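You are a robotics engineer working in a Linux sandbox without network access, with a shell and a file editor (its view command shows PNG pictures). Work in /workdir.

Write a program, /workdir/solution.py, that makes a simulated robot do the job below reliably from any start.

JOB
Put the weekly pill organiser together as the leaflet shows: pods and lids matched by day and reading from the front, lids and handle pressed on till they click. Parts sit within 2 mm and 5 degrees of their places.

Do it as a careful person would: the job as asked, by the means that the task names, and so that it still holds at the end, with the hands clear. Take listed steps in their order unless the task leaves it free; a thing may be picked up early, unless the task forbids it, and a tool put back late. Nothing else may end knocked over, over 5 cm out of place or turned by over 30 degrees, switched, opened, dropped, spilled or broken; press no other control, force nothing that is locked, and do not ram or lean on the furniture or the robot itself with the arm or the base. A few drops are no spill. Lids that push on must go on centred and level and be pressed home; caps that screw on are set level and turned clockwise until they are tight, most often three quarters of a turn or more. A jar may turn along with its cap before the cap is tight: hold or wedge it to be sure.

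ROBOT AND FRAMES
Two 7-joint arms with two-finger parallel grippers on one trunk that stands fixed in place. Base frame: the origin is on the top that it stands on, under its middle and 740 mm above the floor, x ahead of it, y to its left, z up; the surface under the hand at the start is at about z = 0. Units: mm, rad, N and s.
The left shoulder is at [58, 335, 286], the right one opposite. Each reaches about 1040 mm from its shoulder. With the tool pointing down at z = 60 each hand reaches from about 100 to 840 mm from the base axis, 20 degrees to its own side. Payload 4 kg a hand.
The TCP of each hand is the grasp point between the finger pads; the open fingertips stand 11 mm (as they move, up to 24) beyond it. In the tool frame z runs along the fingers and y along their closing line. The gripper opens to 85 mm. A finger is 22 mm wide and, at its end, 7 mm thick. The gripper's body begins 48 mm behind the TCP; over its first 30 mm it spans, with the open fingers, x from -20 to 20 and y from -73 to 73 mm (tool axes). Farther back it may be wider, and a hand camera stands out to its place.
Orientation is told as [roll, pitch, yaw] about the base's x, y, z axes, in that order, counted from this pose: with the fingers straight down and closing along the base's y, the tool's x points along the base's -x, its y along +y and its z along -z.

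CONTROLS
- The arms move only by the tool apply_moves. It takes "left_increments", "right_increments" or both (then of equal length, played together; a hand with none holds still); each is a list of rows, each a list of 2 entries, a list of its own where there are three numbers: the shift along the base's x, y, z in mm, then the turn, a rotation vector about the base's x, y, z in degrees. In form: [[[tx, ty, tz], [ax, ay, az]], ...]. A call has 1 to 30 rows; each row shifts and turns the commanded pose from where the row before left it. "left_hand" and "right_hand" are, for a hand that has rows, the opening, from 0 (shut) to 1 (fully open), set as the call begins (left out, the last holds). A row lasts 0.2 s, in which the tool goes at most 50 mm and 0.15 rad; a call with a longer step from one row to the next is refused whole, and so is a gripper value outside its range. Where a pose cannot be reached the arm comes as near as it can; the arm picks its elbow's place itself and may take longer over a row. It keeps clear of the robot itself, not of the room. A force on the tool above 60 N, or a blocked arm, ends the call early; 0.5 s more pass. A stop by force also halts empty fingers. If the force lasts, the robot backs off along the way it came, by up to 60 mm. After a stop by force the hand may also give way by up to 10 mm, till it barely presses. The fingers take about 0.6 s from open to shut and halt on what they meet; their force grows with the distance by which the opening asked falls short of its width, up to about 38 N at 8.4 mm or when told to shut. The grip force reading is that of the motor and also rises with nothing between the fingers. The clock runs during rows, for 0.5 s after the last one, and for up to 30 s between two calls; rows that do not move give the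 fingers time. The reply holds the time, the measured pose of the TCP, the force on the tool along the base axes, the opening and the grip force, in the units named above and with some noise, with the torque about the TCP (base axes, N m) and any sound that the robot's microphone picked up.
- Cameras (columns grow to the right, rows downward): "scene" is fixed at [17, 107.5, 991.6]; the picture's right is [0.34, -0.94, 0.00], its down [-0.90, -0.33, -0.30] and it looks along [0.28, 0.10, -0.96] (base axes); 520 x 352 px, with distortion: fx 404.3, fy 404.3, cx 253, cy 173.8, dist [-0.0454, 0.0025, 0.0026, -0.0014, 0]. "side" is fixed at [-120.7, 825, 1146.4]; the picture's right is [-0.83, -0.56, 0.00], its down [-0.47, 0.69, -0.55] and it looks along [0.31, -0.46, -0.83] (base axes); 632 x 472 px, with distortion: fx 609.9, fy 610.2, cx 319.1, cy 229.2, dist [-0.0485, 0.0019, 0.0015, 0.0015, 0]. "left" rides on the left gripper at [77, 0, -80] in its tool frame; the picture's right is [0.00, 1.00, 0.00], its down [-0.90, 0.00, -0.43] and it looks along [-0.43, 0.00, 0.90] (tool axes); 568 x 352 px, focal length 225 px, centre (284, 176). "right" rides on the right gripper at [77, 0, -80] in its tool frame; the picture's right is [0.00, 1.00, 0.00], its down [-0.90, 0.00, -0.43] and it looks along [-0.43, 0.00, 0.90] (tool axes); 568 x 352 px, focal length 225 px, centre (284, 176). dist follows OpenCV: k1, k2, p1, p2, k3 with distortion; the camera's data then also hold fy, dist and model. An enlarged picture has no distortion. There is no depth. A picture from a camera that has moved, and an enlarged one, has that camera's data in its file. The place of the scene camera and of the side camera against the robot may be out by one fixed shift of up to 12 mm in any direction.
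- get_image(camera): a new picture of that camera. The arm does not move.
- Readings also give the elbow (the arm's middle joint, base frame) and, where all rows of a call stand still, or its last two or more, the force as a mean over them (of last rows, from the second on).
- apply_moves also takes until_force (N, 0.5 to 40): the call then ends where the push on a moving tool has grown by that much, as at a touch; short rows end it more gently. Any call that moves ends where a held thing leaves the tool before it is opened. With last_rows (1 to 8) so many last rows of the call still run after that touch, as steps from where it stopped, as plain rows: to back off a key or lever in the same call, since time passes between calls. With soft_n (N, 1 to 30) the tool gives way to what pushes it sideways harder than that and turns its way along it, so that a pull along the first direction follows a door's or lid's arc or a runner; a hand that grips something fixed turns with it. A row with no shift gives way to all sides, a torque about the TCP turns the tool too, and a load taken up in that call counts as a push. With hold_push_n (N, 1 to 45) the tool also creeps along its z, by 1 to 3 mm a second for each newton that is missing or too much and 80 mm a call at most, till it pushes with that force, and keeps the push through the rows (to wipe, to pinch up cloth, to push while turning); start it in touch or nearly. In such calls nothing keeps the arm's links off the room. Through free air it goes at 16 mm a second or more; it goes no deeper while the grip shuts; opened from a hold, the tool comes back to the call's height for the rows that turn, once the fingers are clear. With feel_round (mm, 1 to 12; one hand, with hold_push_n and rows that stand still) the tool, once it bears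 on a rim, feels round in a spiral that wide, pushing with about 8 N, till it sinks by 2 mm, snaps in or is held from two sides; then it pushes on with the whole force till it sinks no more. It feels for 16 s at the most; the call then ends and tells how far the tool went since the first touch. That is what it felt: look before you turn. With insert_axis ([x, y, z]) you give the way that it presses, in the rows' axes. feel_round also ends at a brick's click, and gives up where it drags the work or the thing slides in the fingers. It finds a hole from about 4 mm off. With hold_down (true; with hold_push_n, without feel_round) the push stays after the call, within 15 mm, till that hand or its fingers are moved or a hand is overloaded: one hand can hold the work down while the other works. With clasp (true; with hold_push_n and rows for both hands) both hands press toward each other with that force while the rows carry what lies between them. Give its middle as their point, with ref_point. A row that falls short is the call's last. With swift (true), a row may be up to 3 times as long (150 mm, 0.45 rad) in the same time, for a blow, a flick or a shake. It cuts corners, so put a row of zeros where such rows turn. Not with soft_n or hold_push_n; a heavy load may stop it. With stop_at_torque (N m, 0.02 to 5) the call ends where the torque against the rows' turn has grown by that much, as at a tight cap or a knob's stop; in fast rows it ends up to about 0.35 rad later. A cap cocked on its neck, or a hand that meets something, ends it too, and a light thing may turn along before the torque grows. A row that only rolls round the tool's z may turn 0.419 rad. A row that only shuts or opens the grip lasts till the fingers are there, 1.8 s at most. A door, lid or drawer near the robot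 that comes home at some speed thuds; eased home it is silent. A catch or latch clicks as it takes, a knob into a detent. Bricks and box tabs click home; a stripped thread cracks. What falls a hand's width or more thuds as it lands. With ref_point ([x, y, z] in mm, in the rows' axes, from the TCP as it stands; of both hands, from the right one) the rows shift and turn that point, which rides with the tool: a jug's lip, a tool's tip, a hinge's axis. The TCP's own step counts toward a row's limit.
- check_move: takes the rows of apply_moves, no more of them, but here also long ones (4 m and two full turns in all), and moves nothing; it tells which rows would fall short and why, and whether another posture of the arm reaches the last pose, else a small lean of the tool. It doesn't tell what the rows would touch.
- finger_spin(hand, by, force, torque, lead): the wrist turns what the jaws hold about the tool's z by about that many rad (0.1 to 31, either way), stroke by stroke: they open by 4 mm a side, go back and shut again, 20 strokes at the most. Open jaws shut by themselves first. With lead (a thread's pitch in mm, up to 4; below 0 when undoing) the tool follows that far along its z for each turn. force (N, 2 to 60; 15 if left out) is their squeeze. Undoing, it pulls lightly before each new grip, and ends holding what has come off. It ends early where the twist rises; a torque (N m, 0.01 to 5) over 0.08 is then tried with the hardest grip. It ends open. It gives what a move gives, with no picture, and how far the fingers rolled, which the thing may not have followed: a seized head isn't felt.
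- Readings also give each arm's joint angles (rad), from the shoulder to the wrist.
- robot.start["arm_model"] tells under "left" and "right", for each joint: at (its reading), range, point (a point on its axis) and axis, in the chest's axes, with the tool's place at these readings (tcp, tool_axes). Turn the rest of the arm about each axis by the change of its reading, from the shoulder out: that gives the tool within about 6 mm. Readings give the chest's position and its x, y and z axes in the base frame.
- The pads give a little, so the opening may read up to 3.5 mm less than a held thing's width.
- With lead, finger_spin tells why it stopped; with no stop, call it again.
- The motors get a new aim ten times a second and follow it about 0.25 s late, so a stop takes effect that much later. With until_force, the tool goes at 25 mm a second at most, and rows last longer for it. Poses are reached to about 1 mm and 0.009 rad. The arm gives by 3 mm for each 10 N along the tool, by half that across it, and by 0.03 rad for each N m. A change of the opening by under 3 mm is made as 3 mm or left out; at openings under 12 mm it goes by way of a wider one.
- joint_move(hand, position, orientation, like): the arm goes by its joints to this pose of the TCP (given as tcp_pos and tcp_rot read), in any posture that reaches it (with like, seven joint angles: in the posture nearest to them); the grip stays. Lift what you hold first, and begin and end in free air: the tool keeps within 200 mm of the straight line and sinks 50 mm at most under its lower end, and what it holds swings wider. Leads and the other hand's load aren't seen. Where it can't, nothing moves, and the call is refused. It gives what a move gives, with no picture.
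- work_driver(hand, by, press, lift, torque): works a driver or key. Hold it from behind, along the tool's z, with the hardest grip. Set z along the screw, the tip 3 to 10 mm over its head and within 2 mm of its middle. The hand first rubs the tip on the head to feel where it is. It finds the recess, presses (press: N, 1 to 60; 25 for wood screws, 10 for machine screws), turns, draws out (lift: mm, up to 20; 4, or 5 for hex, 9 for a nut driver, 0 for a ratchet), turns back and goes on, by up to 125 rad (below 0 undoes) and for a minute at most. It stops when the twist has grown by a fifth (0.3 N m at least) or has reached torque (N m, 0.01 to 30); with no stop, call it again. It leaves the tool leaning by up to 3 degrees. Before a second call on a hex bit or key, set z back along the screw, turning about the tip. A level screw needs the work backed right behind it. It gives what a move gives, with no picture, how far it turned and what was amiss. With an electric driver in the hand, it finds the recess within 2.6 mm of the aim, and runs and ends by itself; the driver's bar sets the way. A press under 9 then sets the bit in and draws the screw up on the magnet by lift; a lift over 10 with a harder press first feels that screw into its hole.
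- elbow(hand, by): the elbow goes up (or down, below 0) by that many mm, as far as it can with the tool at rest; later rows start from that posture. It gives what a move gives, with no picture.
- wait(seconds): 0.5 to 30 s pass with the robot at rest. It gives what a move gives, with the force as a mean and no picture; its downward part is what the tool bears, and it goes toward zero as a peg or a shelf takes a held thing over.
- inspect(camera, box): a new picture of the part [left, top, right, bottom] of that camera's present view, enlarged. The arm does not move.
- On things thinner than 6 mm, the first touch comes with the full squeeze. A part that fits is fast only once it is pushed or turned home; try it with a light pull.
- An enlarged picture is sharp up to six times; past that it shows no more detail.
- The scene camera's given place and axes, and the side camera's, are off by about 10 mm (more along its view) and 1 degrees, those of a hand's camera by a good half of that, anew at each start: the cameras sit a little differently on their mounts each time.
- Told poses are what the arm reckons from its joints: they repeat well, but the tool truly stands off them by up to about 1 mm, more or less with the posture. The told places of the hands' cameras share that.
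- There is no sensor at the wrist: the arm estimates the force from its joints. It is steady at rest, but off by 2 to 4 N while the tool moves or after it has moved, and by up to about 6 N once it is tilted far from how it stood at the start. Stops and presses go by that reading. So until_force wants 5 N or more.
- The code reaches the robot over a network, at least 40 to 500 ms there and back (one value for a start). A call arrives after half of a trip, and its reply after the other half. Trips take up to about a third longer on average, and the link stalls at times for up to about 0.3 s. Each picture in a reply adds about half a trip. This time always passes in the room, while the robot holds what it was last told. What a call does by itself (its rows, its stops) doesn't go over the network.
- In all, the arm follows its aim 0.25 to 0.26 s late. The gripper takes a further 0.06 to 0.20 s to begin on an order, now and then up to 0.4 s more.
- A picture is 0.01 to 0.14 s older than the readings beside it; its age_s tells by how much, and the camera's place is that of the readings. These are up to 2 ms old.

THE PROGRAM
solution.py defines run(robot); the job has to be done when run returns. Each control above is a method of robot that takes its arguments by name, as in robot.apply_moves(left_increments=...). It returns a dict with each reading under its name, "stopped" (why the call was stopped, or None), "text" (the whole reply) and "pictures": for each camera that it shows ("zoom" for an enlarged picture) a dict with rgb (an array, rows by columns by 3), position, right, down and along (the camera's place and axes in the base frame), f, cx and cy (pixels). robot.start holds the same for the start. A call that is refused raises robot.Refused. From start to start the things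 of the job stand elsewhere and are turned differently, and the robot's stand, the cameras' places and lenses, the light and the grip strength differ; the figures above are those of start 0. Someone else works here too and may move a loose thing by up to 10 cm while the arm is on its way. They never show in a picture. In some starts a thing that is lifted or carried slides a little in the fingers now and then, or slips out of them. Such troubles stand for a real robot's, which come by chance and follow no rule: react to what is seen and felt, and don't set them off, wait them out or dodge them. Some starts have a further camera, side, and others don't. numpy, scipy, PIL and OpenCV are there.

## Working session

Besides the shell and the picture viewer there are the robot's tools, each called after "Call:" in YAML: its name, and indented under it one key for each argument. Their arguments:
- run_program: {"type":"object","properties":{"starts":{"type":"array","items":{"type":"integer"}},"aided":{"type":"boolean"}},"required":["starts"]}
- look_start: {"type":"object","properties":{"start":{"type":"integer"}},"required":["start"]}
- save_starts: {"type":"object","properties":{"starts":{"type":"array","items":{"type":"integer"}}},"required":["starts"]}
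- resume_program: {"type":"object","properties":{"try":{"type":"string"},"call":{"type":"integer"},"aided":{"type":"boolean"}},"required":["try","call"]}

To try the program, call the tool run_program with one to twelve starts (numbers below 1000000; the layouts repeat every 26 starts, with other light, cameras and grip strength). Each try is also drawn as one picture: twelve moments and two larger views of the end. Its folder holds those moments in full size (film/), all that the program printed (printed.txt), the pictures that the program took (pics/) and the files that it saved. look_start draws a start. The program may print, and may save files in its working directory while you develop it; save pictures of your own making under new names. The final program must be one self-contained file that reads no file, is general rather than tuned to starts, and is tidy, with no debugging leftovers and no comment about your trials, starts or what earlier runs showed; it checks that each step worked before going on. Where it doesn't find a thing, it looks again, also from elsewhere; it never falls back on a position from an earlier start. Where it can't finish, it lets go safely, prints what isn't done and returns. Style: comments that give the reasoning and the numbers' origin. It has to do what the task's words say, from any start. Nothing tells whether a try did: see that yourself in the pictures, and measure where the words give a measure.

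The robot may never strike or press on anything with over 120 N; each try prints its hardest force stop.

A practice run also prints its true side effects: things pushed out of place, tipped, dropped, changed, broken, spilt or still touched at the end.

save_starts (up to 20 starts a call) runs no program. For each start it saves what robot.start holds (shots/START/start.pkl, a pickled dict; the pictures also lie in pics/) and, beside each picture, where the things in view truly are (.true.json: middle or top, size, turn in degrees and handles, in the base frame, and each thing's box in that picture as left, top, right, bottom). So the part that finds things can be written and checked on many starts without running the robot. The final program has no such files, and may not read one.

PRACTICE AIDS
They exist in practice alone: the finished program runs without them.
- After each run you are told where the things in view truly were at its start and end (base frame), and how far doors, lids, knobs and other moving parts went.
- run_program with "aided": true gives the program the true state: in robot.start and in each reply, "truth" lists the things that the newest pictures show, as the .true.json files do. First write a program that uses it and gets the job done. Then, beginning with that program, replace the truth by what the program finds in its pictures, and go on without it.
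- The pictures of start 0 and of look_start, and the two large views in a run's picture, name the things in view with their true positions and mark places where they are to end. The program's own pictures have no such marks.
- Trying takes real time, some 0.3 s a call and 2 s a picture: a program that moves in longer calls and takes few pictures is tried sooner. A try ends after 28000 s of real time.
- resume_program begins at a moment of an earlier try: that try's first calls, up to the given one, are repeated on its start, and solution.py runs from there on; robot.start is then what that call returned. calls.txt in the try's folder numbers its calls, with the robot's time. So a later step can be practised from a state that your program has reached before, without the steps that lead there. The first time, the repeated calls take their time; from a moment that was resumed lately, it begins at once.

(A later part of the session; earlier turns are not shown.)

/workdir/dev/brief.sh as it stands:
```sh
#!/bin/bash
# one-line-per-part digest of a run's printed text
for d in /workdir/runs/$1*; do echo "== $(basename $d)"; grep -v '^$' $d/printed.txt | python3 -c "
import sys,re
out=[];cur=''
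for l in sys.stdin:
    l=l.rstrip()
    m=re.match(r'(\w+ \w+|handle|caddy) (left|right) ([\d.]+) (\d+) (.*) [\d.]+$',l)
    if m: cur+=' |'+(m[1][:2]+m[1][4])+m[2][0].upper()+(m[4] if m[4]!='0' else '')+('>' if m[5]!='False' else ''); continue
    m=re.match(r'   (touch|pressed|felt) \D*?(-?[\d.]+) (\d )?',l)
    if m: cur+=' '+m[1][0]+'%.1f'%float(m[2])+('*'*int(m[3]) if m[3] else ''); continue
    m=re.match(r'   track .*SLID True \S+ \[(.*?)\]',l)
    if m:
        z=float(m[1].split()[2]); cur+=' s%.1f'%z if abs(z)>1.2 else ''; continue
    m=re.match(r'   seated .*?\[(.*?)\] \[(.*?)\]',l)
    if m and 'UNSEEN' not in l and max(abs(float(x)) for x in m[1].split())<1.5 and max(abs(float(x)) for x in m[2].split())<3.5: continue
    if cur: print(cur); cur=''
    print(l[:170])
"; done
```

Call:
run_program:
  starts: [32,48,45,33,35,37,38,40,41,42,43,51]

```text
start 32: the program ran to its end; ended at 1005 s after 682 calls; force stops 0; side effects: none; picture: runs/016_start32/film.png
truly, at the start (base frame, mm): pill caddy middle [154.0, 117.0, 9.0], turned 90.0 degrees; red day pod middle [138.0, 411.0, 14.0], turned -88.0 degrees; orange day pod middle [530.0, 467.0, 14.0], turned -63.0 degrees; yellow day pod middle [255.0, 370.0, 14.0], turned -77.0 degrees; green day pod middle [278.0, 498.0, 14.0], turned -68.0 degrees; blue day pod middle [352.0, 512.0, 14.0], turned -61.0 degrees; purple day pod middle [307.0, 278.0, 14.0], turned -120.0 degrees; pink day pod middle [392.0, 439.0, 14.0], turned 7.0 degrees; red pod lid middle [325.0, -95.0, 7.0], turned 96.0 degrees; orange pod lid middle [341.0, 121.0, 7.0], turned -80.0 degrees; yellow pod lid middle [357.0, 49.0, 7.0], turned -79.0 degrees; green pod lid middle [240.0, 8.0, 7.0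], turned -109.0 degrees; blue pod lid middle [451.0, -12.0, 7.0], turned -68.0 degrees; purple pod lid middle [472.0, -83.0, 7.0], turned -59.0 degrees; pink pod lid middle [172.0, -101.0, 7.0], turned -117.0 degrees; caddy handle middle [447.0, 187.0, 32.0], turned -102.0 degrees
truly, at the end (base frame, mm): pill caddy middle [186.0, 150.0, 9.0], turned 90.0 degrees; red day pod middle [179.0, 42.0, 19.0], turned 90.0 degrees; orange day pod middle [180.0, 78.0, 19.0], turned 90.0 degrees; yellow day pod middle [180.0, 114.0, 19.0], turned 90.0 degrees; green day pod middle [180.0, 150.0, 19.0], turned 89.0 degrees; blue day pod middle [181.0, 186.0, 19.0], turned 90.0 degrees; purple day pod middle [181.0, 222.0, 19.0], turned 90.0 degrees; pink day pod middle [181.0, 258.0, 19.0], turned 90.0 degrees; red pod lid middle [179.0, 42.0, 35.0], turned 90.0 degrees; orange pod lid middle [180.0, 78.0, 35.0], turned 90.0 degrees; yellow pod lid middle [180.0, 114.0, 35.0], turned 90.0 degrees; green pod lid middle [180.0, 150.0, 35.0], turned 89.0 degrees; blue pod lid middle [181.0, 186.0, 35.0], turned 90.0 degrees; purple pod lid middle [181.0, 222.0, 35.0], turned 90.0 degrees; pink pod lid middle [181.0, 258.0, 35.0], turned 90.0 degrees; caddy handle middle [180.0, 150.0, 37.0], turned -90.0 degrees

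start 48: the program ran to its end; ended at 832 s after 515 calls; force stops 0; side effects: none; picture: runs/016_start48/film.png
truly, at the start (base frame, mm): pill caddy middle [257.0, 26.0, 9.0], turned -134.0 degrees; red day pod middle [178.0, 289.0, 14.0], turned -94.0 degrees; orange day pod middle [389.0, 345.0, 14.0], turned -78.0 degrees; yellow day pod middle [152.0, 222.0, 14.0], turned -74.0 degrees; green day pod middle [289.0, 330.0, 14.0], turned 86.0 degrees; blue day pod middle [389.0, 269.0, 14.0], turned -95.0 degrees; purple day pod middle [296.0, 207.0, 14.0], turned -108.0 degrees; pink day pod middle [455.0, 199.0, 14.0], turned -96.0 degrees; red pod lid middle [309.0, -341.0, 7.0], turned -91.0 degrees; orange pod lid middle [326.0, -263.0, 7.0], turned -99.0 degrees; yellow pod lid middle [236.0, -187.0, 7.0], turned -73.0 degrees; green pod lid middle [359.0, -154.0, 7.0], turned -55.0 degrees; blue pod lid middle [502.0, -256.0, 7.0], turned -50.0 degrees; purple pod lid middle [402.0, -250.0, 7.0], turned -94.0 degrees; pink pod lid middle [218.0, -303.0, 7.0], turned -114.0 degrees; caddy handle middle [446.0, 4.0, 32.0], turned -100.0 degrees
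truly, at the end (base frame, mm): pill caddy middle [259.0, 27.0, 9.0], turned -134.0 degrees; red day pod middle [339.0, 100.0, 19.0], turned -134.0 degrees; orange day pod middle [314.0, 75.0, 19.0], turned -134.0 degrees; yellow day pod middle [288.0, 49.0, 19.0], turned -135.0 degrees; green day pod middle [263.0, 24.0, 19.0], turned -134.0 degrees; blue day pod middle [238.0, -2.0, 19.0], turned -134.0 degrees; purple day pod middle [213.0, -28.0, 19.0], turned -135.0 degrees; pink day pod middle [187.0, -54.0, 19.0], turned -134.0 degrees; red pod lid middle [339.0, 100.0, 35.0], turned -134.0 degrees; orange pod lid middle [314.0, 75.0, 35.0], turned -134.0 degrees; yellow pod lid middle [288.0, 49.0, 35.0], turned -135.0 degrees; green pod lid middle [263.0, 24.0, 35.0], turned -134.0 degrees; blue pod lid middle [238.0, -2.0, 35.0], turned -134.0 degrees; purple pod lid middle [213.0, -28.0, 35.0], turned -135.0 degrees; pink pod lid middle [187.0, -54.0, 35.0], turned -134.0 degrees; caddy handle middle [263.0, 23.0, 37.0], turned -134.0 degrees

start 45: the program ran to its end; ended at 1039 s after 674 calls; force stops 0; side effects: none; picture: runs/016_start45/film.png
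truly, at the start (base frame, mm): pill caddy middle [323.0, -54.0, 9.0], turned -99.0 degrees; red day pod middle [138.0, 245.0, 14.0], turned 158.0 degrees; orange day pod middle [497.0, 203.0, 14.0], turned -121.0 degrees; yellow day pod middle [223.0, 141.0, 14.0], turned -60.0 degrees; green day pod middle [260.0, 236.0, 14.0], turned -77.0 degrees; blue day pod middle [349.0, 255.0, 14.0], turned -96.0 degrees; purple day pod middle [325.0, 180.0, 14.0], turned -96.0 degrees; pink day pod middle [400.0, 136.0, 14.0], turned -79.0 degrees; red pod lid middle [273.0, -376.0, 7.0], turned -91.0 degrees; orange pod lid middle [481.0, -186.0, 7.0], turned -21.0 degrees; yellow pod lid middle [163.0, -271.0, 7.0], turned -102.0 degrees; green pod lid middle [202.0, -172.0, 7.0], turned -70.0 degrees; blue pod lid middle [483.0, -272.0, 7.0], turned 76.0 degrees; purple pod lid middle [344.0, -266.0, 7.0], turned -64.0 degrees; pink pod lid middle [169.0, -335.0, 7.0], turned -94.0 degrees; caddy handle middle [424.0, -70.0, 32.0], turned -93.0 degrees
truly, at the end (base frame, mm): pill caddy middle [322.0, -55.0, 9.0], turned -99.0 degrees; red day pod middle [345.0, 50.0, 19.0], turned -99.0 degrees; orange day pod middle [339.0, 15.0, 19.0], turned -99.0 degrees; yellow day pod middle [334.0, -21.0, 19.0], turned -99.0 degrees; green day pod middle [328.0, -56.0, 19.0], turned -99.0 degrees; blue day pod middle [322.0, -91.0, 19.0], turned -99.0 degrees; purple day pod middle [317.0, -127.0, 19.0], turned -99.0 degrees; pink day pod middle [311.0, -163.0, 19.0], turned -99.0 degrees; red pod lid middle [345.0, 50.0, 35.0], turned -99.0 degrees; orange pod lid middle [339.0, 15.0, 35.0], turned -99.0 degrees; yellow pod lid middle [334.0, -21.0, 35.0], turned -99.0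 degrees; green pod lid middle [328.0, -56.0, 35.0], turned -99.0 degrees; blue pod lid middle [322.0, -91.0, 35.0], turned -99.0 degrees; purple pod lid middle [317.0, -127.0, 35.0], turned -99.0 degrees; pink pod lid middle [311.0, -163.0, 35.0], turned -99.0 degrees; caddy handle middle [328.0, -56.0, 37.0], turned 81.0 degrees

start 33: the program ran to its end; ended at 833 s after 549 calls; force stops 0; side effects: none; picture: runs/016_start33/film.png
truly, at the start (base frame, mm): pill caddy middle [265.0, 19.0, 9.0], turned 49.0 degrees; red day pod middle [171.0, 232.0, 14.0], turned -96.0 degrees; orange day pod middle [488.0, 269.0, 14.0], turned 150.0 degrees; yellow day pod middle [243.0, 200.0, 14.0], turned -71.0 degrees; green day pod middle [301.0, 270.0, 14.0], turned -107.0 degrees; blue day pod middle [323.0, 340.0, 14.0], turned -88.0 degrees; purple day pod middle [318.0, 203.0, 14.0], turned -97.0 degrees; pink day pod middle [382.0, 260.0, 14.0], turned -5.0 degrees; red pod lid middle [315.0, -305.0, 7.0], turned -127.0 degrees; orange pod lid middle [392.0, -225.0, 7.0], turned -92.0 degrees; yellow pod lid middle [139.0, -184.0, 7.0], turned -117.0 degrees; green pod lid middle [302.0, -169.0, 7.0], turned -32.0 degrees; blue pod lid middle [495.0, -270.0, 7.0], turned -66.0 degrees; purple pod lid middle [414.0, -280.0, 7.0], turned -72.0 degrees; pink pod lid middle [146.0, -250.0, 7.0], turned -74.0 degrees; caddy handle middle [439.0, -20.0, 32.0], turned -98.0 degrees
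truly, at the end (base frame, mm): pill caddy middle [266.0, 19.0, 9.0], turned 49.0 degrees; red day pod middle [191.0, -60.0, 19.0], turned 49.0 degrees; orange day pod middle [214.0, -32.0, 19.0], turned 49.0 degrees; yellow day pod middle [238.0, -5.0, 19.0], turned 49.0 degrees; green day pod middle [261.0, 22.0, 19.0], turned 49.0 degrees; blue day pod middle [285.0, 50.0, 19.0], turned 50.0 degrees; purple day pod middle [308.0, 77.0, 19.0], turned 49.0 degrees; pink day pod middle [332.0, 104.0, 19.0], turned 49.0 degrees; red pod lid middle [191.0, -60.0, 35.0], turned 49.0 degrees; orange pod lid middle [214.0, -32.0, 35.0], turned 50.0 degrees; yellow pod lid middle [238.0, -5.0, 35.0], turned 50.0 degrees; green pod lid middle [261.0, 22.0, 35.0], turned 50.0 degrees; blue pod lid middle [285.0, 50.0, 35.0], turned 50.0 degrees; purple pod lid middle [308.0, 77.0, 35.0], turned 49.0 degrees; pink pod lid middle [332.0, 104.0, 35.0], turned 49.0 degrees; caddy handle middle [261.0, 23.0, 37.0], turned -131.0 degrees

start 35: the program ran to its end; ended at 856 s after 501 calls; force stops 0; side effects: none; picture: runs/016_start35/film.png
truly, at the start (base frame, mm): pill caddy middle [206.0, 10.0, 9.0], turned 137.0 degrees; red day pod middle [251.0, 304.0, 14.0], turned -66.0 degrees; orange day pod middle [370.0, 331.0, 14.0], turned -105.0 degrees; yellow day pod middle [198.0, 224.0, 14.0], turned 46.0 degrees; green day pod middle [328.0, 274.0, 14.0], turned -99.0 degrees; blue day pod middle [513.0, 248.0, 14.0], turned -79.0 degrees; purple day pod middle [293.0, 216.0, 14.0], turned -96.0 degrees; pink day pod middle [416.0, 247.0, 14.0], turned -98.0 degrees; red pod lid middle [319.0, -286.0, 7.0], turned -129.0 degrees;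 orange pod lid middle [399.0, -194.0, 7.0], turned -91.0 degrees; yellow pod lid middle [200.0, -222.0, 7.0], turned -90.0 degrees; green pod lid middle [296.0, -183.0, 7.0], turned -78.0 degrees; blue pod lid middle [479.0, -283.0, 7.0], turned -97.0 degrees; purple pod lid middle [487.0, -204.0, 7.0], turned -168.0 degrees; pink pod lid middle [198.0, -311.0, 7.0], turned -86.0 degrees; caddy handle middle [416.0, 26.0, 32.0], turned -85.0 degrees
truly, at the end (base frame, mm): pill caddy middle [208.0, 10.0, 9.0], turned 137.0 degrees; red day pod middle [282.0, -68.0, 19.0], turned 137.0 degrees; orange day pod middle [255.0, -44.0, 19.0], turned 137.0 degrees; yellow day pod middle [230.0, -19.0, 19.0], turned 136.0 degrees; green day pod middle [204.0, 6.0, 19.0], turned 136.0 degrees; blue day pod middle [177.0, 31.0, 19.0], turned 137.0 degrees; purple day pod middle [151.0, 55.0, 19.0], turned 137.0 degrees; pink day pod middle [125.0, 80.0, 19.0], turned 136.0 degrees; red pod lid middle [282.0, -68.0, 35.0], turned 137.0 degrees; orange pod lid middle [255.0, -44.0, 35.0], turned 137.0 degrees; yellow pod lid middle [230.0, -19.0, 35.0], turned 136.0 degrees; green pod lid middle [204.0, 6.0, 35.0], turned 136.0 degrees; blue pod lid middle [177.0, 31.0, 35.0], turned 137.0 degrees; purple pod lid middle [151.0, 55.0, 35.0], turned 137.0 degrees; pink pod lid middle [125.0, 80.0, 35.0], turned 136.0 degrees; caddy handle middle [203.0, 6.0, 37.0], turned -44.0 degrees

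start 37: the program ran to its end; ended at 820 s after 604 calls; force stops 0; side effects: none; picture: runs/016_start37/film.png
truly, at the start (base frame, mm): pill caddy middle [236.0, 46.0, 9.0], turned 158.0 degrees; red day pod middle [175.0, 358.0, 14.0], turned -99.0 degrees; orange day pod middle [483.0, 368.0, 14.0], turned -100.0 degrees; yellow day pod middle [172.0, 295.0, 14.0], turned -70.0 degrees; green day pod middle [312.0, 418.0, 14.0], turned -69.0 degrees; blue day pod middle [413.0, 370.0, 14.0], turned -98.0 degrees; purple day pod middle [292.0, 229.0, 14.0], turned -100.0 degrees; pink day pod middle [300.0, 296.0, 14.0], turned -101.0 degrees; red pod lid middle [323.0, -225.0, 7.0], turned -92.0 degrees; orange pod lid middle [411.0, -107.0, 7.0], turned -84.0 degrees; yellow pod lid middle [224.0, -96.0, 7.0], turned 180.0 degrees; green pod lid middle [330.0, -136.0, 7.0], turned -107.0 degrees; blue pod lid middle [427.0, -237.0, 7.0], turned -104.0 degrees; purple pod lid middle [433.0, -175.0, 7.0], turned -99.0 degrees; pink pod lid middle [126.0, -97.0, 7.0], turned -98.0 degrees; caddy handle middle [458.0, 77.0, 32.0], turned -79.0 degrees
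truly, at the end (base frame, mm): pill caddy middle [237.0, 45.0, 9.0], turned 159.0 degrees; red day pod middle [335.0, 1.0, 19.0], turned 159.0 degrees; orange day pod middle [302.0, 14.0, 19.0], turned 159.0 degrees; yellow day pod middle [268.0, 27.0, 19.0], turned 158.0 degrees; green day pod middle [234.0, 40.0, 19.0], turned 159.0 degrees; blue day pod middle [201.0, 53.0, 19.0], turned 159.0 degrees; purple day pod middle [168.0, 66.0, 19.0], turned 158.0 degrees; pink day pod middle [134.0, 79.0, 19.0], turned 158.0 degrees; red pod lid middle [335.0, 1.0, 35.0], turned 159.0 degrees; orange pod lid middle [302.0, 14.0, 35.0], turned 159.0 degrees; yellow pod lid middle [268.0, 27.0, 35.0], turned 158.0 degrees; green pod lid middle [234.0, 40.0, 35.0], turned 158.0 degrees; blue pod lid middle [201.0, 53.0, 35.0], turned 159.0 degrees; purple pod lid middle [168.0, 66.0, 35.0], turned 158.0 degrees; pink pod lid middle [134.0, 79.0, 35.0], turned 158.0 degrees; caddy handle middle [234.0, 40.0, 37.0], turned 159.0 degrees

start 38: the program ran to its end; ended at 873 s after 561 calls; force stops 0; side effects: none; picture: runs/016_start38/film.png
truly, at the start (base frame, mm): pill caddy middle [193.0, 97.0, 9.0], turned 1.0 degrees; red day pod middle [229.0, 321.0, 14.0], turned -92.0 degrees; orange day pod middle [484.0, 234.0, 14.0], turned -80.0 degrees; yellow day pod middle [257.0, 232.0, 14.0], turned -96.0 degrees; green day pod middle [333.0, 338.0, 14.0], turned -88.0 degrees; blue day pod middle [417.0, 367.0, 14.0], turned -72.0 degrees; purple day pod middle [344.0, 190.0, 14.0], turned -40.0 degrees; pink day pod middle [408.0, 292.0, 14.0], turned -178.0 degrees; red pod lid middle [353.0, -214.0, 7.0], turned 177.0 degrees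; orange pod lid middle [330.0, -96.0, 7.0], turned -69.0 degrees; yellow pod lid middle [235.0, -178.0, 7.0], turned -111.0 degrees; green pod lid middle [319.0, -154.0, 7.0], turned -92.0 degrees; blue pod lid middle [471.0, -141.0, 7.0], turned -105.0 degrees; purple pod lid middle [333.0, -307.0, 7.0], turned 105.0 degrees; pink pod lid middle [166.0, -275.0, 7.0], turned 102.0 degrees; caddy handle middle [412.0, 71.0, 32.0], turned -85.0 degrees
truly, at the end (base frame, mm): pill caddy middle [196.0, 91.0, 9.0], turned 1.0 degrees; red day pod middle [88.0, 95.0, 19.0], turned 1.0 degrees; orange day pod middle [124.0, 96.0, 19.0], turned 1.0 degrees; yellow day pod middle [160.0, 96.0, 19.0], turned 1.0 degrees; green day pod middle [197.0, 97.0, 19.0], turned 1.0 degrees; blue day pod middle [232.0, 97.0, 19.0], turned 1.0 degrees; purple day pod middle [268.0, 98.0, 19.0], turned 1.0 degrees; pink day pod middle [305.0, 99.0, 19.0], turned 1.0 degrees; red pod lid middle [88.0, 95.0, 35.0], turned 1.0 degrees; orange pod lid middle [124.0, 96.0, 35.0], turned 1.0 degrees; yellow pod lid middle [160.0, 96.0, 35.0], turned 1.0 degrees; green pod lid middle [197.0, 97.0, 35.0], turned 1.0 degrees; blue pod lid middle [232.0, 97.0, 35.0], turned 1.0 degrees; purple pod lid middle [268.0, 98.0, 35.0], turned 1.0 degrees; pink pod lid middle [305.0, 99.0, 35.0], turned 1.0 degrees; caddy handle middle [196.0, 97.0, 37.0], turned 1.0 degrees

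start 40: the program ran to its end; ended at 805 s after 665 calls; force stops 0; side effects: none; picture: runs/016_start40/film.png
truly, at the start (base frame, mm): pill caddy middle [226.0, 283.0, 9.0], turned -119.0 degrees; red day pod middle [372.0, 527.0, 14.0], turned 59.0 degrees; orange day pod middle [623.0, 299.0, 14.0], turned -119.0 degrees; yellow day pod middle [383.0, 250.0, 14.0], turned -145.0 degrees; green day pod middle [404.0, 437.0, 14.0], turned -51.0 degrees; blue day pod middle [505.0, 388.0, 14.0], turned -114.0 degrees; purple day pod middle [427.0, 354.0, 14.0], turned -123.0 degrees; pink day pod middle [512.0, 262.0, 14.0], turned -146.0 degrees; red pod lid middle [97.0, 19.0, 7.0], turned -117.0 degrees; orange pod lid middle [265.0, -17.0, 7.0], turned 145.0 degrees; yellow pod lid middle [83.0, 126.0, 7.0], turned -122.0 degrees; green pod lid middle [202.0, 29.0, 7.0], turned -111.0 degrees; blue pod lid middle [227.0, -119.0, 7.0], turned -106.0 degrees; purple pod lid middle [147.0, -58.0, 7.0], turned -112.0 degrees; pink pod lid middle [7.0, 154.0, 7.0], turned 68.0 degrees; caddy handle middle [396.0, 120.0, 32.0], turned -149.0 degrees
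truly, at the end (base frame, mm): pill caddy middle [226.0, 285.0, 9.0], turned -119.0 degrees; red day pod middle [284.0, 376.0, 19.0], turned -119.0 degrees; orange day pod middle [266.0, 345.0, 19.0], turned -119.0 degrees; yellow day pod middle [249.0, 313.0, 19.0], turned -120.0 degrees; green day pod middle [231.0, 282.0, 19.0], turned -119.0 degrees; blue day pod middle [213.0, 250.0, 19.0], turned -119.0 degrees; purple day pod middle [196.0, 219.0, 19.0], turned -119.0 degrees; pink day pod middle [178.0, 188.0, 19.0], turned -119.0 degrees; red pod lid middle [284.0, 376.0, 35.0], turned -119.0 degrees; orange pod lid middle [266.0, 345.0, 35.0], turned -119.0 degrees; yellow pod lid middle [249.0, 313.0, 35.0], turned -120.0 degrees; green pod lid middle [231.0, 282.0, 35.0], turned -119.0 degrees; blue pod lid middle [213.0, 250.0, 35.0], turned -119.0 degrees; purple pod lid middle [196.0, 219.0, 35.0], turned -119.0 degrees; pink pod lid middle [178.0, 188.0, 35.0], turned -119.0 degrees; caddy handle middle [231.0, 282.0, 37.0], turned -119.0 degrees

start 41: the program ran to its end; ended at 1347 s after 799 calls; force stops 0; side effects: none; picture: runs/016_start41/film.png
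truly, at the start (base frame, mm): pill caddy middle [175.0, -300.0, 9.0], turned 83.0 degrees; red day pod middle [212.0, -31.0, 14.0], turned -55.0 degrees; orange day pod middle [537.0, -40.0, 14.0], turned -111.0 degrees; yellow day pod middle [221.0, -93.0, 14.0], turned -92.0 degrees; green day pod middle [331.0, -24.0, 14.0], turned -66.0 degrees; blue day pod middle [454.0, -7.0, 14.0], turned -100.0 degrees; purple day pod middle [396.0, -207.0, 14.0], turned 0.0 degrees; pink day pod middle [353.0, -124.0, 14.0], turned -70.0 degrees; red pod lid middle [322.0, -624.0, 7.0], turned -129.0 degrees; orange pod lid middle [432.0, -423.0, 7.0], turned -64.0 degrees; yellow pod lid middle [168.0, -500.0, 7.0], turned -115.0 degrees; green pod lid middle [286.0, -444.0, 7.0], turned -83.0 degrees; blue pod lid middle [400.0, -510.0, 7.0], turned -51.0 degrees; purple pod lid middle [494.0, -578.0, 7.0], turned -88.0 degrees; pink pod lid middle [234.0, -603.0, 7.0], turned -85.0 degrees; caddy handle middle [343.0, -323.0, 32.0], turned -88.0 degrees
truly, at the end (base frame, mm): pill caddy middle [220.0, -295.0, 9.0], turned 83.0 degrees; red day pod middle [202.0, -402.0, 19.0], turned 83.0 degrees; orange day pod middle [206.0, -366.0, 19.0], turned 83.0 degrees; yellow day pod middle [210.0, -330.0, 19.0], turned 83.0 degrees; green day pod middle [214.0, -294.0, 19.0], turned 83.0 degrees; blue day pod middle [219.0, -258.0, 19.0], turned 84.0 degrees; purple day pod middle [223.0, -222.0, 19.0], turned 84.0 degrees; pink day pod middle [227.0, -187.0, 19.0], turned 84.0 degrees; red pod lid middle [202.0, -402.0, 35.0], turned 83.0 degrees; orange pod lid middle [206.0, -366.0, 35.0], turned 83.0 degrees; yellow pod lid middle [210.0, -330.0, 35.0], turned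 83.0 degrees; green pod lid middle [214.0, -294.0, 35.0], turned 83.0 degrees; blue pod lid middle [219.0, -258.0, 35.0], turned 84.0 degrees; purple pod lid middle [223.0, -222.0, 35.0], turned 84.0 degrees; pink pod lid middle [227.0, -187.0, 35.0], turned 84.0 degrees; caddy handle middle [214.0, -294.0, 37.0], turned -97.0 degrees

start 42: the program ran to its end; ended at 699 s after 517 calls; force stops 0; side effects: none; picture: runs/016_start42/film.png
truly, at the start (base frame, mm): pill caddy middle [250.0, 24.0, 9.0], turned -90.0 degrees; red day pod middle [200.0, 292.0, 14.0], turned 146.0 degrees; orange day pod middle [405.0, 340.0, 14.0], turned -64.0 degrees; yellow day pod middle [140.0, 104.0, 14.0], turned -94.0 degrees; green day pod middle [308.0, 300.0, 14.0], turned -121.0 degrees; blue day pod middle [483.0, 263.0, 14.0], turned -115.0 degrees; purple day pod middle [389.0, 129.0, 14.0], turned -124.0 degrees; pink day pod middle [392.0, 262.0, 14.0], turned -85.0 degrees; red pod lid middle [331.0, -281.0, 7.0], turned -98.0 degrees; orange pod lid middle [420.0, -187.0, 7.0], turned -91.0 degrees; yellow pod lid middle [187.0, -173.0, 7.0], turned -89.0 degrees; green pod lid middle [303.0, -198.0, 7.0], turned -104.0 degrees; blue pod lid middle [514.0, -273.0, 7.0], turned 76.0 degrees; purple pod lid middle [430.0, -290.0, 7.0], turned -82.0 degrees; pink pod lid middle [127.0, -222.0, 7.0], turned -92.0 degrees; caddy handle middle [399.0, -34.0, 32.0], turned -127.0 degrees
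truly, at the end (base frame, mm): pill caddy middle [250.0, 22.0, 9.0], turned -90.0 degrees; red day pod middle [257.0, 130.0, 19.0], turned -90.0 degrees; orange day pod middle [257.0, 94.0, 19.0], turned -90.0 degrees; yellow day pod middle [256.0, 58.0, 19.0], turned -90.0 degrees; green day pod middle [256.0, 22.0, 19.0], turned -90.0 degrees; blue day pod middle [256.0, -13.0, 19.0], turned -90.0 degrees; purple day pod middle [256.0, -49.0, 19.0], turned -90.0 degrees; pink day pod middle [256.0, -86.0, 19.0], turned -90.0 degrees; red pod lid middle [257.0, 130.0, 35.0], turned -90.0 degrees; orange pod lid middle [257.0, 94.0, 35.0], turned -90.0 degrees; yellow pod lid middle [256.0, 58.0, 35.0], turned -90.0 degrees; green pod lid middle [256.0, 22.0, 35.0], turned -90.0 degrees; blue pod lid middle [256.0, -13.0, 35.0], turned -90.0 degrees; purple pod lid middle [256.0, -49.0, 35.0], turned -90.0 degrees; pink pod lid middle [256.0, -86.0, 35.0], turned -90.0 degrees; caddy handle middle [256.0, 22.0, 37.0], turned -90.0 degrees

start 43: the program ran to its end; ended at 785 s after 534 calls; force stops 0; side effects: none; picture: runs/016_start43/film.png
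truly, at the start (base frame, mm): pill caddy middle [329.0, -17.0, 9.0], turned -88.0 degrees; red day pod middle [136.0, 270.0, 14.0], turned -105.0 degrees; orange day pod middle [489.0, 275.0, 14.0], turned -68.0 degrees; yellow day pod middle [125.0, 137.0, 14.0], turned -86.0 degrees; green day pod middle [239.0, 206.0, 14.0], turned -94.0 degrees; blue day pod middle [298.0, 316.0, 14.0], turned -105.0 degrees; purple day pod middle [333.0, 211.0, 14.0], turned -75.0 degrees; pink day pod middle [457.0, 190.0, 14.0], turned -88.0 degrees; red pod lid middle [329.0, -266.0, 7.0], turned -109.0 degrees; orange pod lid middle [404.0, -220.0, 7.0], turned -82.0 degrees; yellow pod lid middle [243.0, -182.0, 7.0], turned -100.0 degrees; green pod lid middle [316.0, -201.0, 7.0], turned -85.0 degrees; blue pod lid middle [501.0, -250.0, 7.0], turned -72.0 degrees; purple pod lid middle [409.0, -317.0, 7.0], turned -103.0 degrees; pink pod lid middle [135.0, -274.0, 7.0], turned -81.0 degrees; caddy handle middle [440.0, -27.0, 32.0], turned -83.0 degrees
truly, at the end (base frame, mm): pill caddy middle [331.0, -15.0, 9.0], turned -88.0 degrees; red day pod middle [334.0, 93.0, 19.0], turned -88.0 degrees; orange day pod middle [335.0, 57.0, 19.0], turned -88.0 degrees; yellow day pod middle [336.0, 21.0, 19.0], turned -88.0 degrees; green day pod middle [337.0, -15.0, 19.0], turned -89.0 degrees; blue day pod middle [338.0, -51.0, 19.0], turned -88.0 degrees; purple day pod middle [339.0, -87.0, 19.0], turned -88.0 degrees; pink day pod middle [340.0, -123.0, 19.0], turned -88.0 degrees; red pod lid middle [334.0, 93.0, 35.0], turned -88.0 degrees; orange pod lid middle [335.0, 57.0, 35.0], turned -88.0 degrees; yellow pod lid middle [336.0, 21.0, 35.0], turned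 -88.0 degrees; green pod lid middle [337.0, -15.0, 35.0], turned -89.0 degrees; blue pod lid middle [338.0, -51.0, 35.0], turned -88.0 degrees; purple pod lid middle [339.0, -87.0, 35.0], turned -88.0 degrees; pink pod lid middle [340.0, -123.0, 35.0], turned -88.0 degrees; caddy handle middle [337.0, -15.0, 37.0], turned -88.0 degrees

start 51: the program ran to its end; ended at 830 s after 543 calls; force stops 0; side effects: none; picture: runs/016_start51/film.png
truly, at the start (base frame, mm): pill caddy middle [198.0, 152.0, 9.0], turned -169.0 degrees; red day pod middle [144.0, 444.0, 14.0], turned 152.0 degrees; orange day pod middle [385.0, 543.0, 14.0], turned -68.0 degrees; yellow day pod middle [318.0, 306.0, 14.0], turned -83.0 degrees; green day pod middle [238.0, 400.0, 14.0], turned -76.0 degrees; blue day pod middle [375.0, 462.0, 14.0], turned -87.0 degrees; purple day pod middle [319.0, 408.0, 14.0], turned -96.0 degrees; pink day pod middle [445.0, 416.0, 14.0], turned -105.0 degrees; red pod lid middle [315.0, -60.0, 7.0], turned -85.0 degrees; orange pod lid middle [414.0, 37.0, 7.0], turned -57.0 degrees; yellow pod lid middle [185.0, 36.0, 7.0], turned -43.0 degrees; green pod lid middle [334.0, 31.0, 7.0], turned -77.0 degrees; blue pod lid middle [494.0, 48.0, 7.0], turned -171.0 degrees; purple pod lid middle [426.0, -47.0, 7.0], turned -53.0 degrees; pink pod lid middle [231.0, -124.0, 7.0], turned -20.0 degrees; caddy handle middle [419.0, 224.0, 32.0], turned -95.0 degrees
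truly, at the end (base frame, mm): pill caddy middle [194.0, 153.0, 9.0], turned -169.0 degrees; red day pod middle [301.0, 167.0, 19.0], turned -169.0 degrees; orange day pod middle [265.0, 160.0, 19.0], turned -169.0 degrees; yellow day pod middle [230.0, 154.0, 19.0], turned -169.0 degrees; green day pod middle [195.0, 147.0, 19.0], turned -169.0 degrees; blue day pod middle [160.0, 140.0, 19.0], turned -169.0 degrees; purple day pod middle [124.0, 134.0, 19.0], turned -169.0 degrees; pink day pod middle [89.0, 127.0, 19.0], turned -169.0 degrees; red pod lid middle [301.0, 167.0, 35.0], turned -169.0 degrees; orange pod lid middle [265.0, 160.0, 35.0], turned -169.0 degrees; yellow pod lid middle [230.0, 154.0, 35.0], turned -169.0 degrees; green pod lid middle [195.0, 147.0, 35.0], turned -169.0 degrees; blue pod lid middle [160.0, 140.0, 35.0], turned -169.0 degrees; purple pod lid middle [124.0, 134.0, 35.0], turned -169.0 degrees; pink pod lid middle [89.0, 127.0, 35.0], turned -169.0 degrees; caddy handle middle [195.0, 147.0, 37.0], turned -169.0 degrees
```

```bash
cd /workdir/dev; cp -r src src_016; ./brief.sh 016 | cut -c1-420
```

```text
== 016_start32
survey 81 155.2 missing []
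 |MOpL35> |MOpR45 t-0.2
  ! 136 right hand out of reach, approached as far as the arm can: row 1 (row 1: the arm would meet the other arm; short by 18.0 mm and 0.0 rad)
  ! 137 right hand out of reach, approached as far as the arm can: row 1 (row 1: the arm would meet the other arm; short by 17.0 mm and 0.0 rad)
 |TUpL>
TUE pod: the TUE pod is no longer where it was
   fallen 183 TUE pod 1.05 [594. 453.  14.] up [-0.  0.  1.] []
 |TUpL12> |TUpR12 t0.0 |WEpR12 t-0.4 |THpL12 t-0.5 |FRpL12 t-0.0 |SApL24 t-0.2 |SUpL> |SUpR12 t-0.4 |THlR> |cayR> |MOlR t1.0 p-0.8* |TUlR t0.9 p-0.7* |WElR> |WElR t1.4 p-0.2* |THlR t0.9 p-0.5* |FRlR t0.4 p-1.0* |SAlR t0.8 p-0.7* |SUlR12 t1.0 p-0.9* |halR s-2.6 t0.6 p-1.4*
The organiser is together.
END {'check_move': 190, 'apply_moves': 357, 'joint_move': 13, 'get_image': 69, 'elbow': 3, 'inspect': 50} cpu 58
== 016_start33
survey 83 158.9 missing []
 |MOpR t-0.4 |TUpL
TUE pod: the TUE pod is no longer where it was
   fallen 146 TUE pod 1.07 [547. 258.  14.] up [-0. -0.  1.] []
 |TUpL t0.5 |WEpL12 t0.2 |THpL12 t-0.3 |FRpL t0.4 |SApL s-3.9 t0.5 |SUpL t0.6 |MOlL
  ! 321 stopped in row 9 (left hand): the held thing left the tool; the commanded pose is now the measured one
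MON lid: the MON lid slipped out of the fingers
   fallen 343 MON lid 1.06 [ 290. -241.    5.] up [0. 0. 1.] []
 |MOlL s-1.8 t-0.3 p-2.2* |TUlL s-1.9 t-0.1 p-1.4* |WElL s-2.1 t0.3 p-1.5* |THlL s-2.0 t-0.6 p-2.2* |FRlR s-1.6 t0.9 p-3.0* |SAlR t1.2 p-0.7* |SUlL12 s-2.6 t-0.9 p-2.3* |halL s-4.7 t-2.2 p-6.3*
The organiser is together.
END {'check_move': 134, 'apply_moves': 287, 'get_image': 68, 'joint_move': 4, 'elbow': 6, 'inspect': 50} cpu 54
== 016_start35
survey 84 160.3 missing []
 |MOpR t-0.1 |TUpL t0.4 |WEpR t0.5 |THpR t-0.1 |FRpL t0.2 |SApR12 t10.6 p10.1 f-0.0 |SUpL35 t0.4 |MOlL t0.7 p-1.1* |TUlR t2.9 p1.1 f0.8 p-0.5* |WElL t1.1 p-0.3* |THlR t0.8 p-0.8* |FRlR t0.4 p-1.1* |SAlL t0.1 p-1.5* |SUlL35 t1.2 p-0.4* |halL s-1.6 t0.5 p-3.1*
The organiser is together.
END {'check_move': 117, 'apply_moves': 268, 'get_image': 59, 'joint_move': 10, 'elbow': 8, 'inspect': 39} cpu 42
== 016_start37
survey 85 149.3 missing []
 |MOpR> |MOpR t9.5 p-0.5 |TUpL> |TUpL t-0.1 |WEpR12 s-3.6 t1.0 |THpL t0.1 |FRpL s-3.9 t1.2 |SApR t0.2 |SUpR t9.5 p-0.7 |MOlR t1.1 p-0.6* |TUlR t1.3 p-0.6* |WElR t0.4 p-1.0* |THlR t0.9 p-0.7* |FRlR t1.0 p-0.7* |SAlR
  ! 474 stopped in row 5 (right hand): the held thing left the tool; the commanded pose is now the measured one
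SAT lid: the SAT lid slipped out of the fingers
   fallen 495 SAT lid 1.04 [ 391. -138.    7.] up [ 0. -0.  1.] []
 |SAlR
SAT lid: the SAT lid is no longer where it was
   fallen 526 SAT lid 1.05 [ 304. -124.    6.] up [0. 0. 1.] []
 |SAlR t0.4 p-1.0* |SUlR12 t1.5 p-0.3* |halR s-2.8 t10.3 p10.2 f-0.4*
The organiser is together.
END {'check_move': 154, 'apply_moves': 313, 'get_image': 69, 'elbow': 8, 'joint_move': 8, 'inspect': 52} cpu 57
== 016_start38
survey 85 162.7 missing []
 |MOpR24
MON pod: the MON pod is no longer where it was
   fallen 116 MON pod 1.07 [233. 374.  15.] up [-0. -0.  1.] []
 |MOpR24 t-1.4 |TUpR12> |TUpR t-0.2 |WEpR t-0.1 |THpL t0.4 |FRpL t10.9 p10.5 f0.4 |SApL t0.3 |SUpL t-0.5 |MOlL24 t1.6 p-0.1* |TUlL t0.8 p-0.6* |WElL s-1.3 t1.6 p-0.1* |THlL t0.7 p-0.9* |FRlL t1.1 p-0.9* |SAlR s1.6 t5.7 p5.3 f1.6* |SUlL> |SUlL s-1.8 t-0.3 p-3.0* |halL t0.8 p-0.9*
The organiser is together.
END {'check_move': 136, 'apply_moves': 296, 'get_image': 65, 'elbow': 10, 'joint_move': 7, 'inspect': 47} cpu 49
== 016_start40
survey 77 114.1 missing []
MON pod: the MON pod's print can't be read
   fallen 116 MON pod 1.07 [371. 527.  14.] up [-0. -0.  1.] []
 |MOpL12 t0.1 |TUpL12 t10.8 p1.2 |WEpR t-0.1 |THpL> |THpR t-0.1 |FRpL>
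FRI pod: the FRI pod is no longer where it was
   fallen 292 FRI pod 1.07 [569. 421.  14.] up [-0.  0.  1.] []
 |FRpL> |FRpR t-0.1 |SApR24 t0.3 |SUpR12 t0.2 |MOlR35> |MOlR12 s-1.8 t1.2 p0.1 f-3.0* |TUlR> |TUlR12 s-2.0 t-0.2 p-2.6* |WElR t0.7 p-0.9* |THlR t0.9 p-0.7* |FRlR s-1.2 t0.8 p-1.1* |SAlR> s-1.4 |SAlR t0.7 p-0.9* |SUlR t0.5 p-1.1* |halR s-2.4 t1.2 p-4.4*
The organiser is together.
END {'check_move': 184, 'apply_moves': 341, 'joint_move': 8, 'get_image': 71, 'inspect': 58, 'elbow': 3} cpu 58
== 016_start41
survey 95 178.9 missing []
 |MOpR35
   track 116 MON pod SLID False 0.19 [-0. -0.  0.] [-0. -0. -0.]
MON pod: the MON pod has shifted in the fingers
 s-4.3 |MOpR35 t0.0 |TUpR12> |TUpR45
  ! 186 stopped in row 3 (right hand): the held thing left the tool; the commanded pose is now the measured one
TUE pod: the TUE pod slipped out of the fingers
   fallen 208 TUE pod 1.08 [ 451. -120.   14.] up [-0.  0.  1.] []
 |TUpR45
   track 226 TUE pod SLID False 0.15 [ 0. -0. -0.] [ 0.  0. -0.]
TUE pod: the TUE pod has shifted in the fingers
   track 231 TUE pod SLID False 0.37 [-0. -0.  0.] [-0.  0.  0.]
   fallen 258 TUE pod 1.07 [119. -74.  14.] up [0. 0. 1.] []
 |TUpR45 t10.6 p0.0 |cayL6> |WEpL t10.2 p10.0 f-0.2 |THpL t-0.0 |FRpL s-3.1 t1.0 |SApL t11.3 p11.2 f1.1 |SUpL t-0.2 |MOlR35 t1.0 p-1.1* |TUlR> s-1.4 |TUlL12 s-1.6 t-0.6 p-2.8* |WElR12> |WElL t0.4 p-1.3* |THlR> |THlL t1.0 p-0.3* |FRlR24 s-4.6 t0.3 p-1.5* |SAlR24 t0.6 p-1.1* |SUlR12
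  ! 719 stopped in row 10 (right hand): the held thing left the tool; the commanded pose is now the measured one
SUN lid: the SUN lid slipped out of the fingers
   fallen 741 SUN lid 1.0 [ 252. -513.    6.] up [0. 0. 1.] []
 |SUlR12 s1.4 t0.6 p-1.1* |halL12 s-2.5 t0.3 p-3.3*
The organiser is together.
END {'check_move': 209, 'apply_moves': 412, 'joint_move': 20, 'get_image': 80, 'elbow': 14, 'inspect': 64} cpu 78
== 016_start42
survey 88 160.2 missing []
 |MOpR t-0.4 |TUpL t10.7 p0.1 |WEpR t-0.1 |THpR t0.0 |FRpL t10.6 p10.4 f0.2 |SApL s1.2 t10.2 p-0.0 |SUpL t-0.0 |MOlL t-0.0 p-2.0* |TUlL s1.6 t2.3 p0.2* |WElL t0.6 p-1.1* |THlL t0.8 p-1.0* |FRlR t0.9 p-1.0* |SAlR t0.7 p-0.8* |SUlL> |SUlL s-1.4 t0.6 p-0.8* |halL s-4.1 t-2.5 p-4.9*
The organiser is together.
END {'check_move': 121, 'apply_moves': 282, 'get_image': 60, 'joint_move': 7, 'elbow': 7, 'inspect': 40} cpu 41
== 016_start43
survey 84 158.4 missing []
 |MOpR12> |MOpR t9.8 p-0.3 |TUpL t0.3 |WEpR t-0.2 |THpR t-0.2 |FRpR t0.2 |SApR t0.1 |SUpR t10.5 p10.3 f-0.0 |MOlR t0.5 p-1.2* |TUlR t1.1 p-0.7* |WElL t1.3 p-0.4* |THlL t0.6 p-1.4* |FRlR t1.2 p-0.4* |SAlR s-1.2 t0.7 p-1.2* |SUlL12> |SUlL t0.7 p-1.2* |halL s-3.0 t0.8 p-1.4*
The organiser is together.
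END {'check_move': 129, 'apply_moves': 290, 'get_image': 61, 'elbow': 7, 'inspect': 41, 'joint_move': 6} cpu 45
== 016_start45
survey 87 172.3 missing []
 |MOpR t-0.0 |TUpR t0.9 |WEpR t0.1 |THpR t-0.1 |FRpR t-0.1 |SApR t0.1 |SUpR t0.1 |MOlL12 s-2.3 t-0.9 p-2.4* |TUlR t1.1 p-0.7* |WElL12 s-1.9 t-0.3 p-1.8* |THlL s-1.4 t0.7 p-0.9* |FRlR t1.1 p-0.7* |SAlR t0.8 p-0.6* |SUlL12> |SUlL s-1.9 t-0.7 p-1.8* |halL>
   track 540 handle  False 0.4 [-0. -0.  0.] [0. 0. 0.]
 |halL
   track 562 handle  False 0.0 [0. 0. 0.] [0. 0. 0.]
handle: the handle is no longer where it was
 |halL500> |halL> |halL s-1.4 t1.3 p0.1*
The organiser is together.
END {'check_move': 184, 'apply_moves': 339, 'joint_move': 9, 'get_image': 73, 'elbow': 16, 'inspect': 53} cpu 92
== 016_start48
survey 86 177.3 missing []
 |MOpR12 t10.3 p-0.1 |TUpL t0.8 |WEpR12 t-0.1 |THpR t-0.3 |FRpR t0.2 |SApR t0.3 |SUpR t-0.1 |MOlR12 s1.9 t7.1 p6.6 f2.2* |TUlR t0.9 p-0.7* |WElL s-2.1 t0.7 p-1.8* |THlR> |THlR t0.5 p-1.1* |FRlR t1.6 p-0.5* |SAlR t0.8 p-0.8* |SUlL s-2.4 t-0.3 p-1.9* |halL s-3.1 t-1.9 p-2.9*
The organiser is together.
END {'check_move': 123, 'apply_moves': 273, 'joint_move': 11, 'get_image': 60, 'elbow': 7, 'inspect': 41} cpu 40
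== 016_start51
survey 83 164.4 missing []
 |MOpL24> |MOpL t0.7 |TUpL t1.3 |WEpR t0.1 |THpR12 t-0.3 |FRpL24 t3.8 p3.6 f3.5 p3.4 s-3.2 t0.5 |SApL24 t0.1
   track 286 caddy  False 0.0 [0. 0. 0.] [0. 0. 0.]
SAT pod: the caddy is no longer where it was
 |SUpL> |SUpR t-0.3 |MOlR s-3.1 t0.2 p-1.3* |TUlR t1.2 p-0.2* |WElR t0.8 p-0.4* |THlR t1.0 p-0.8* |FRlR t0.9 p-0.8* |SAlR t1.0 p-0.6* |SUlR s-2.9 t-0.0 p-1.4* |halR s-2.2 t1.0 p-0.7*
The organiser is together.
END {'check_move': 134, 'apply_moves': 291, 'joint_move': 8, 'get_image': 64, 'elbow': 3, 'inspect': 43} cpu 42
```

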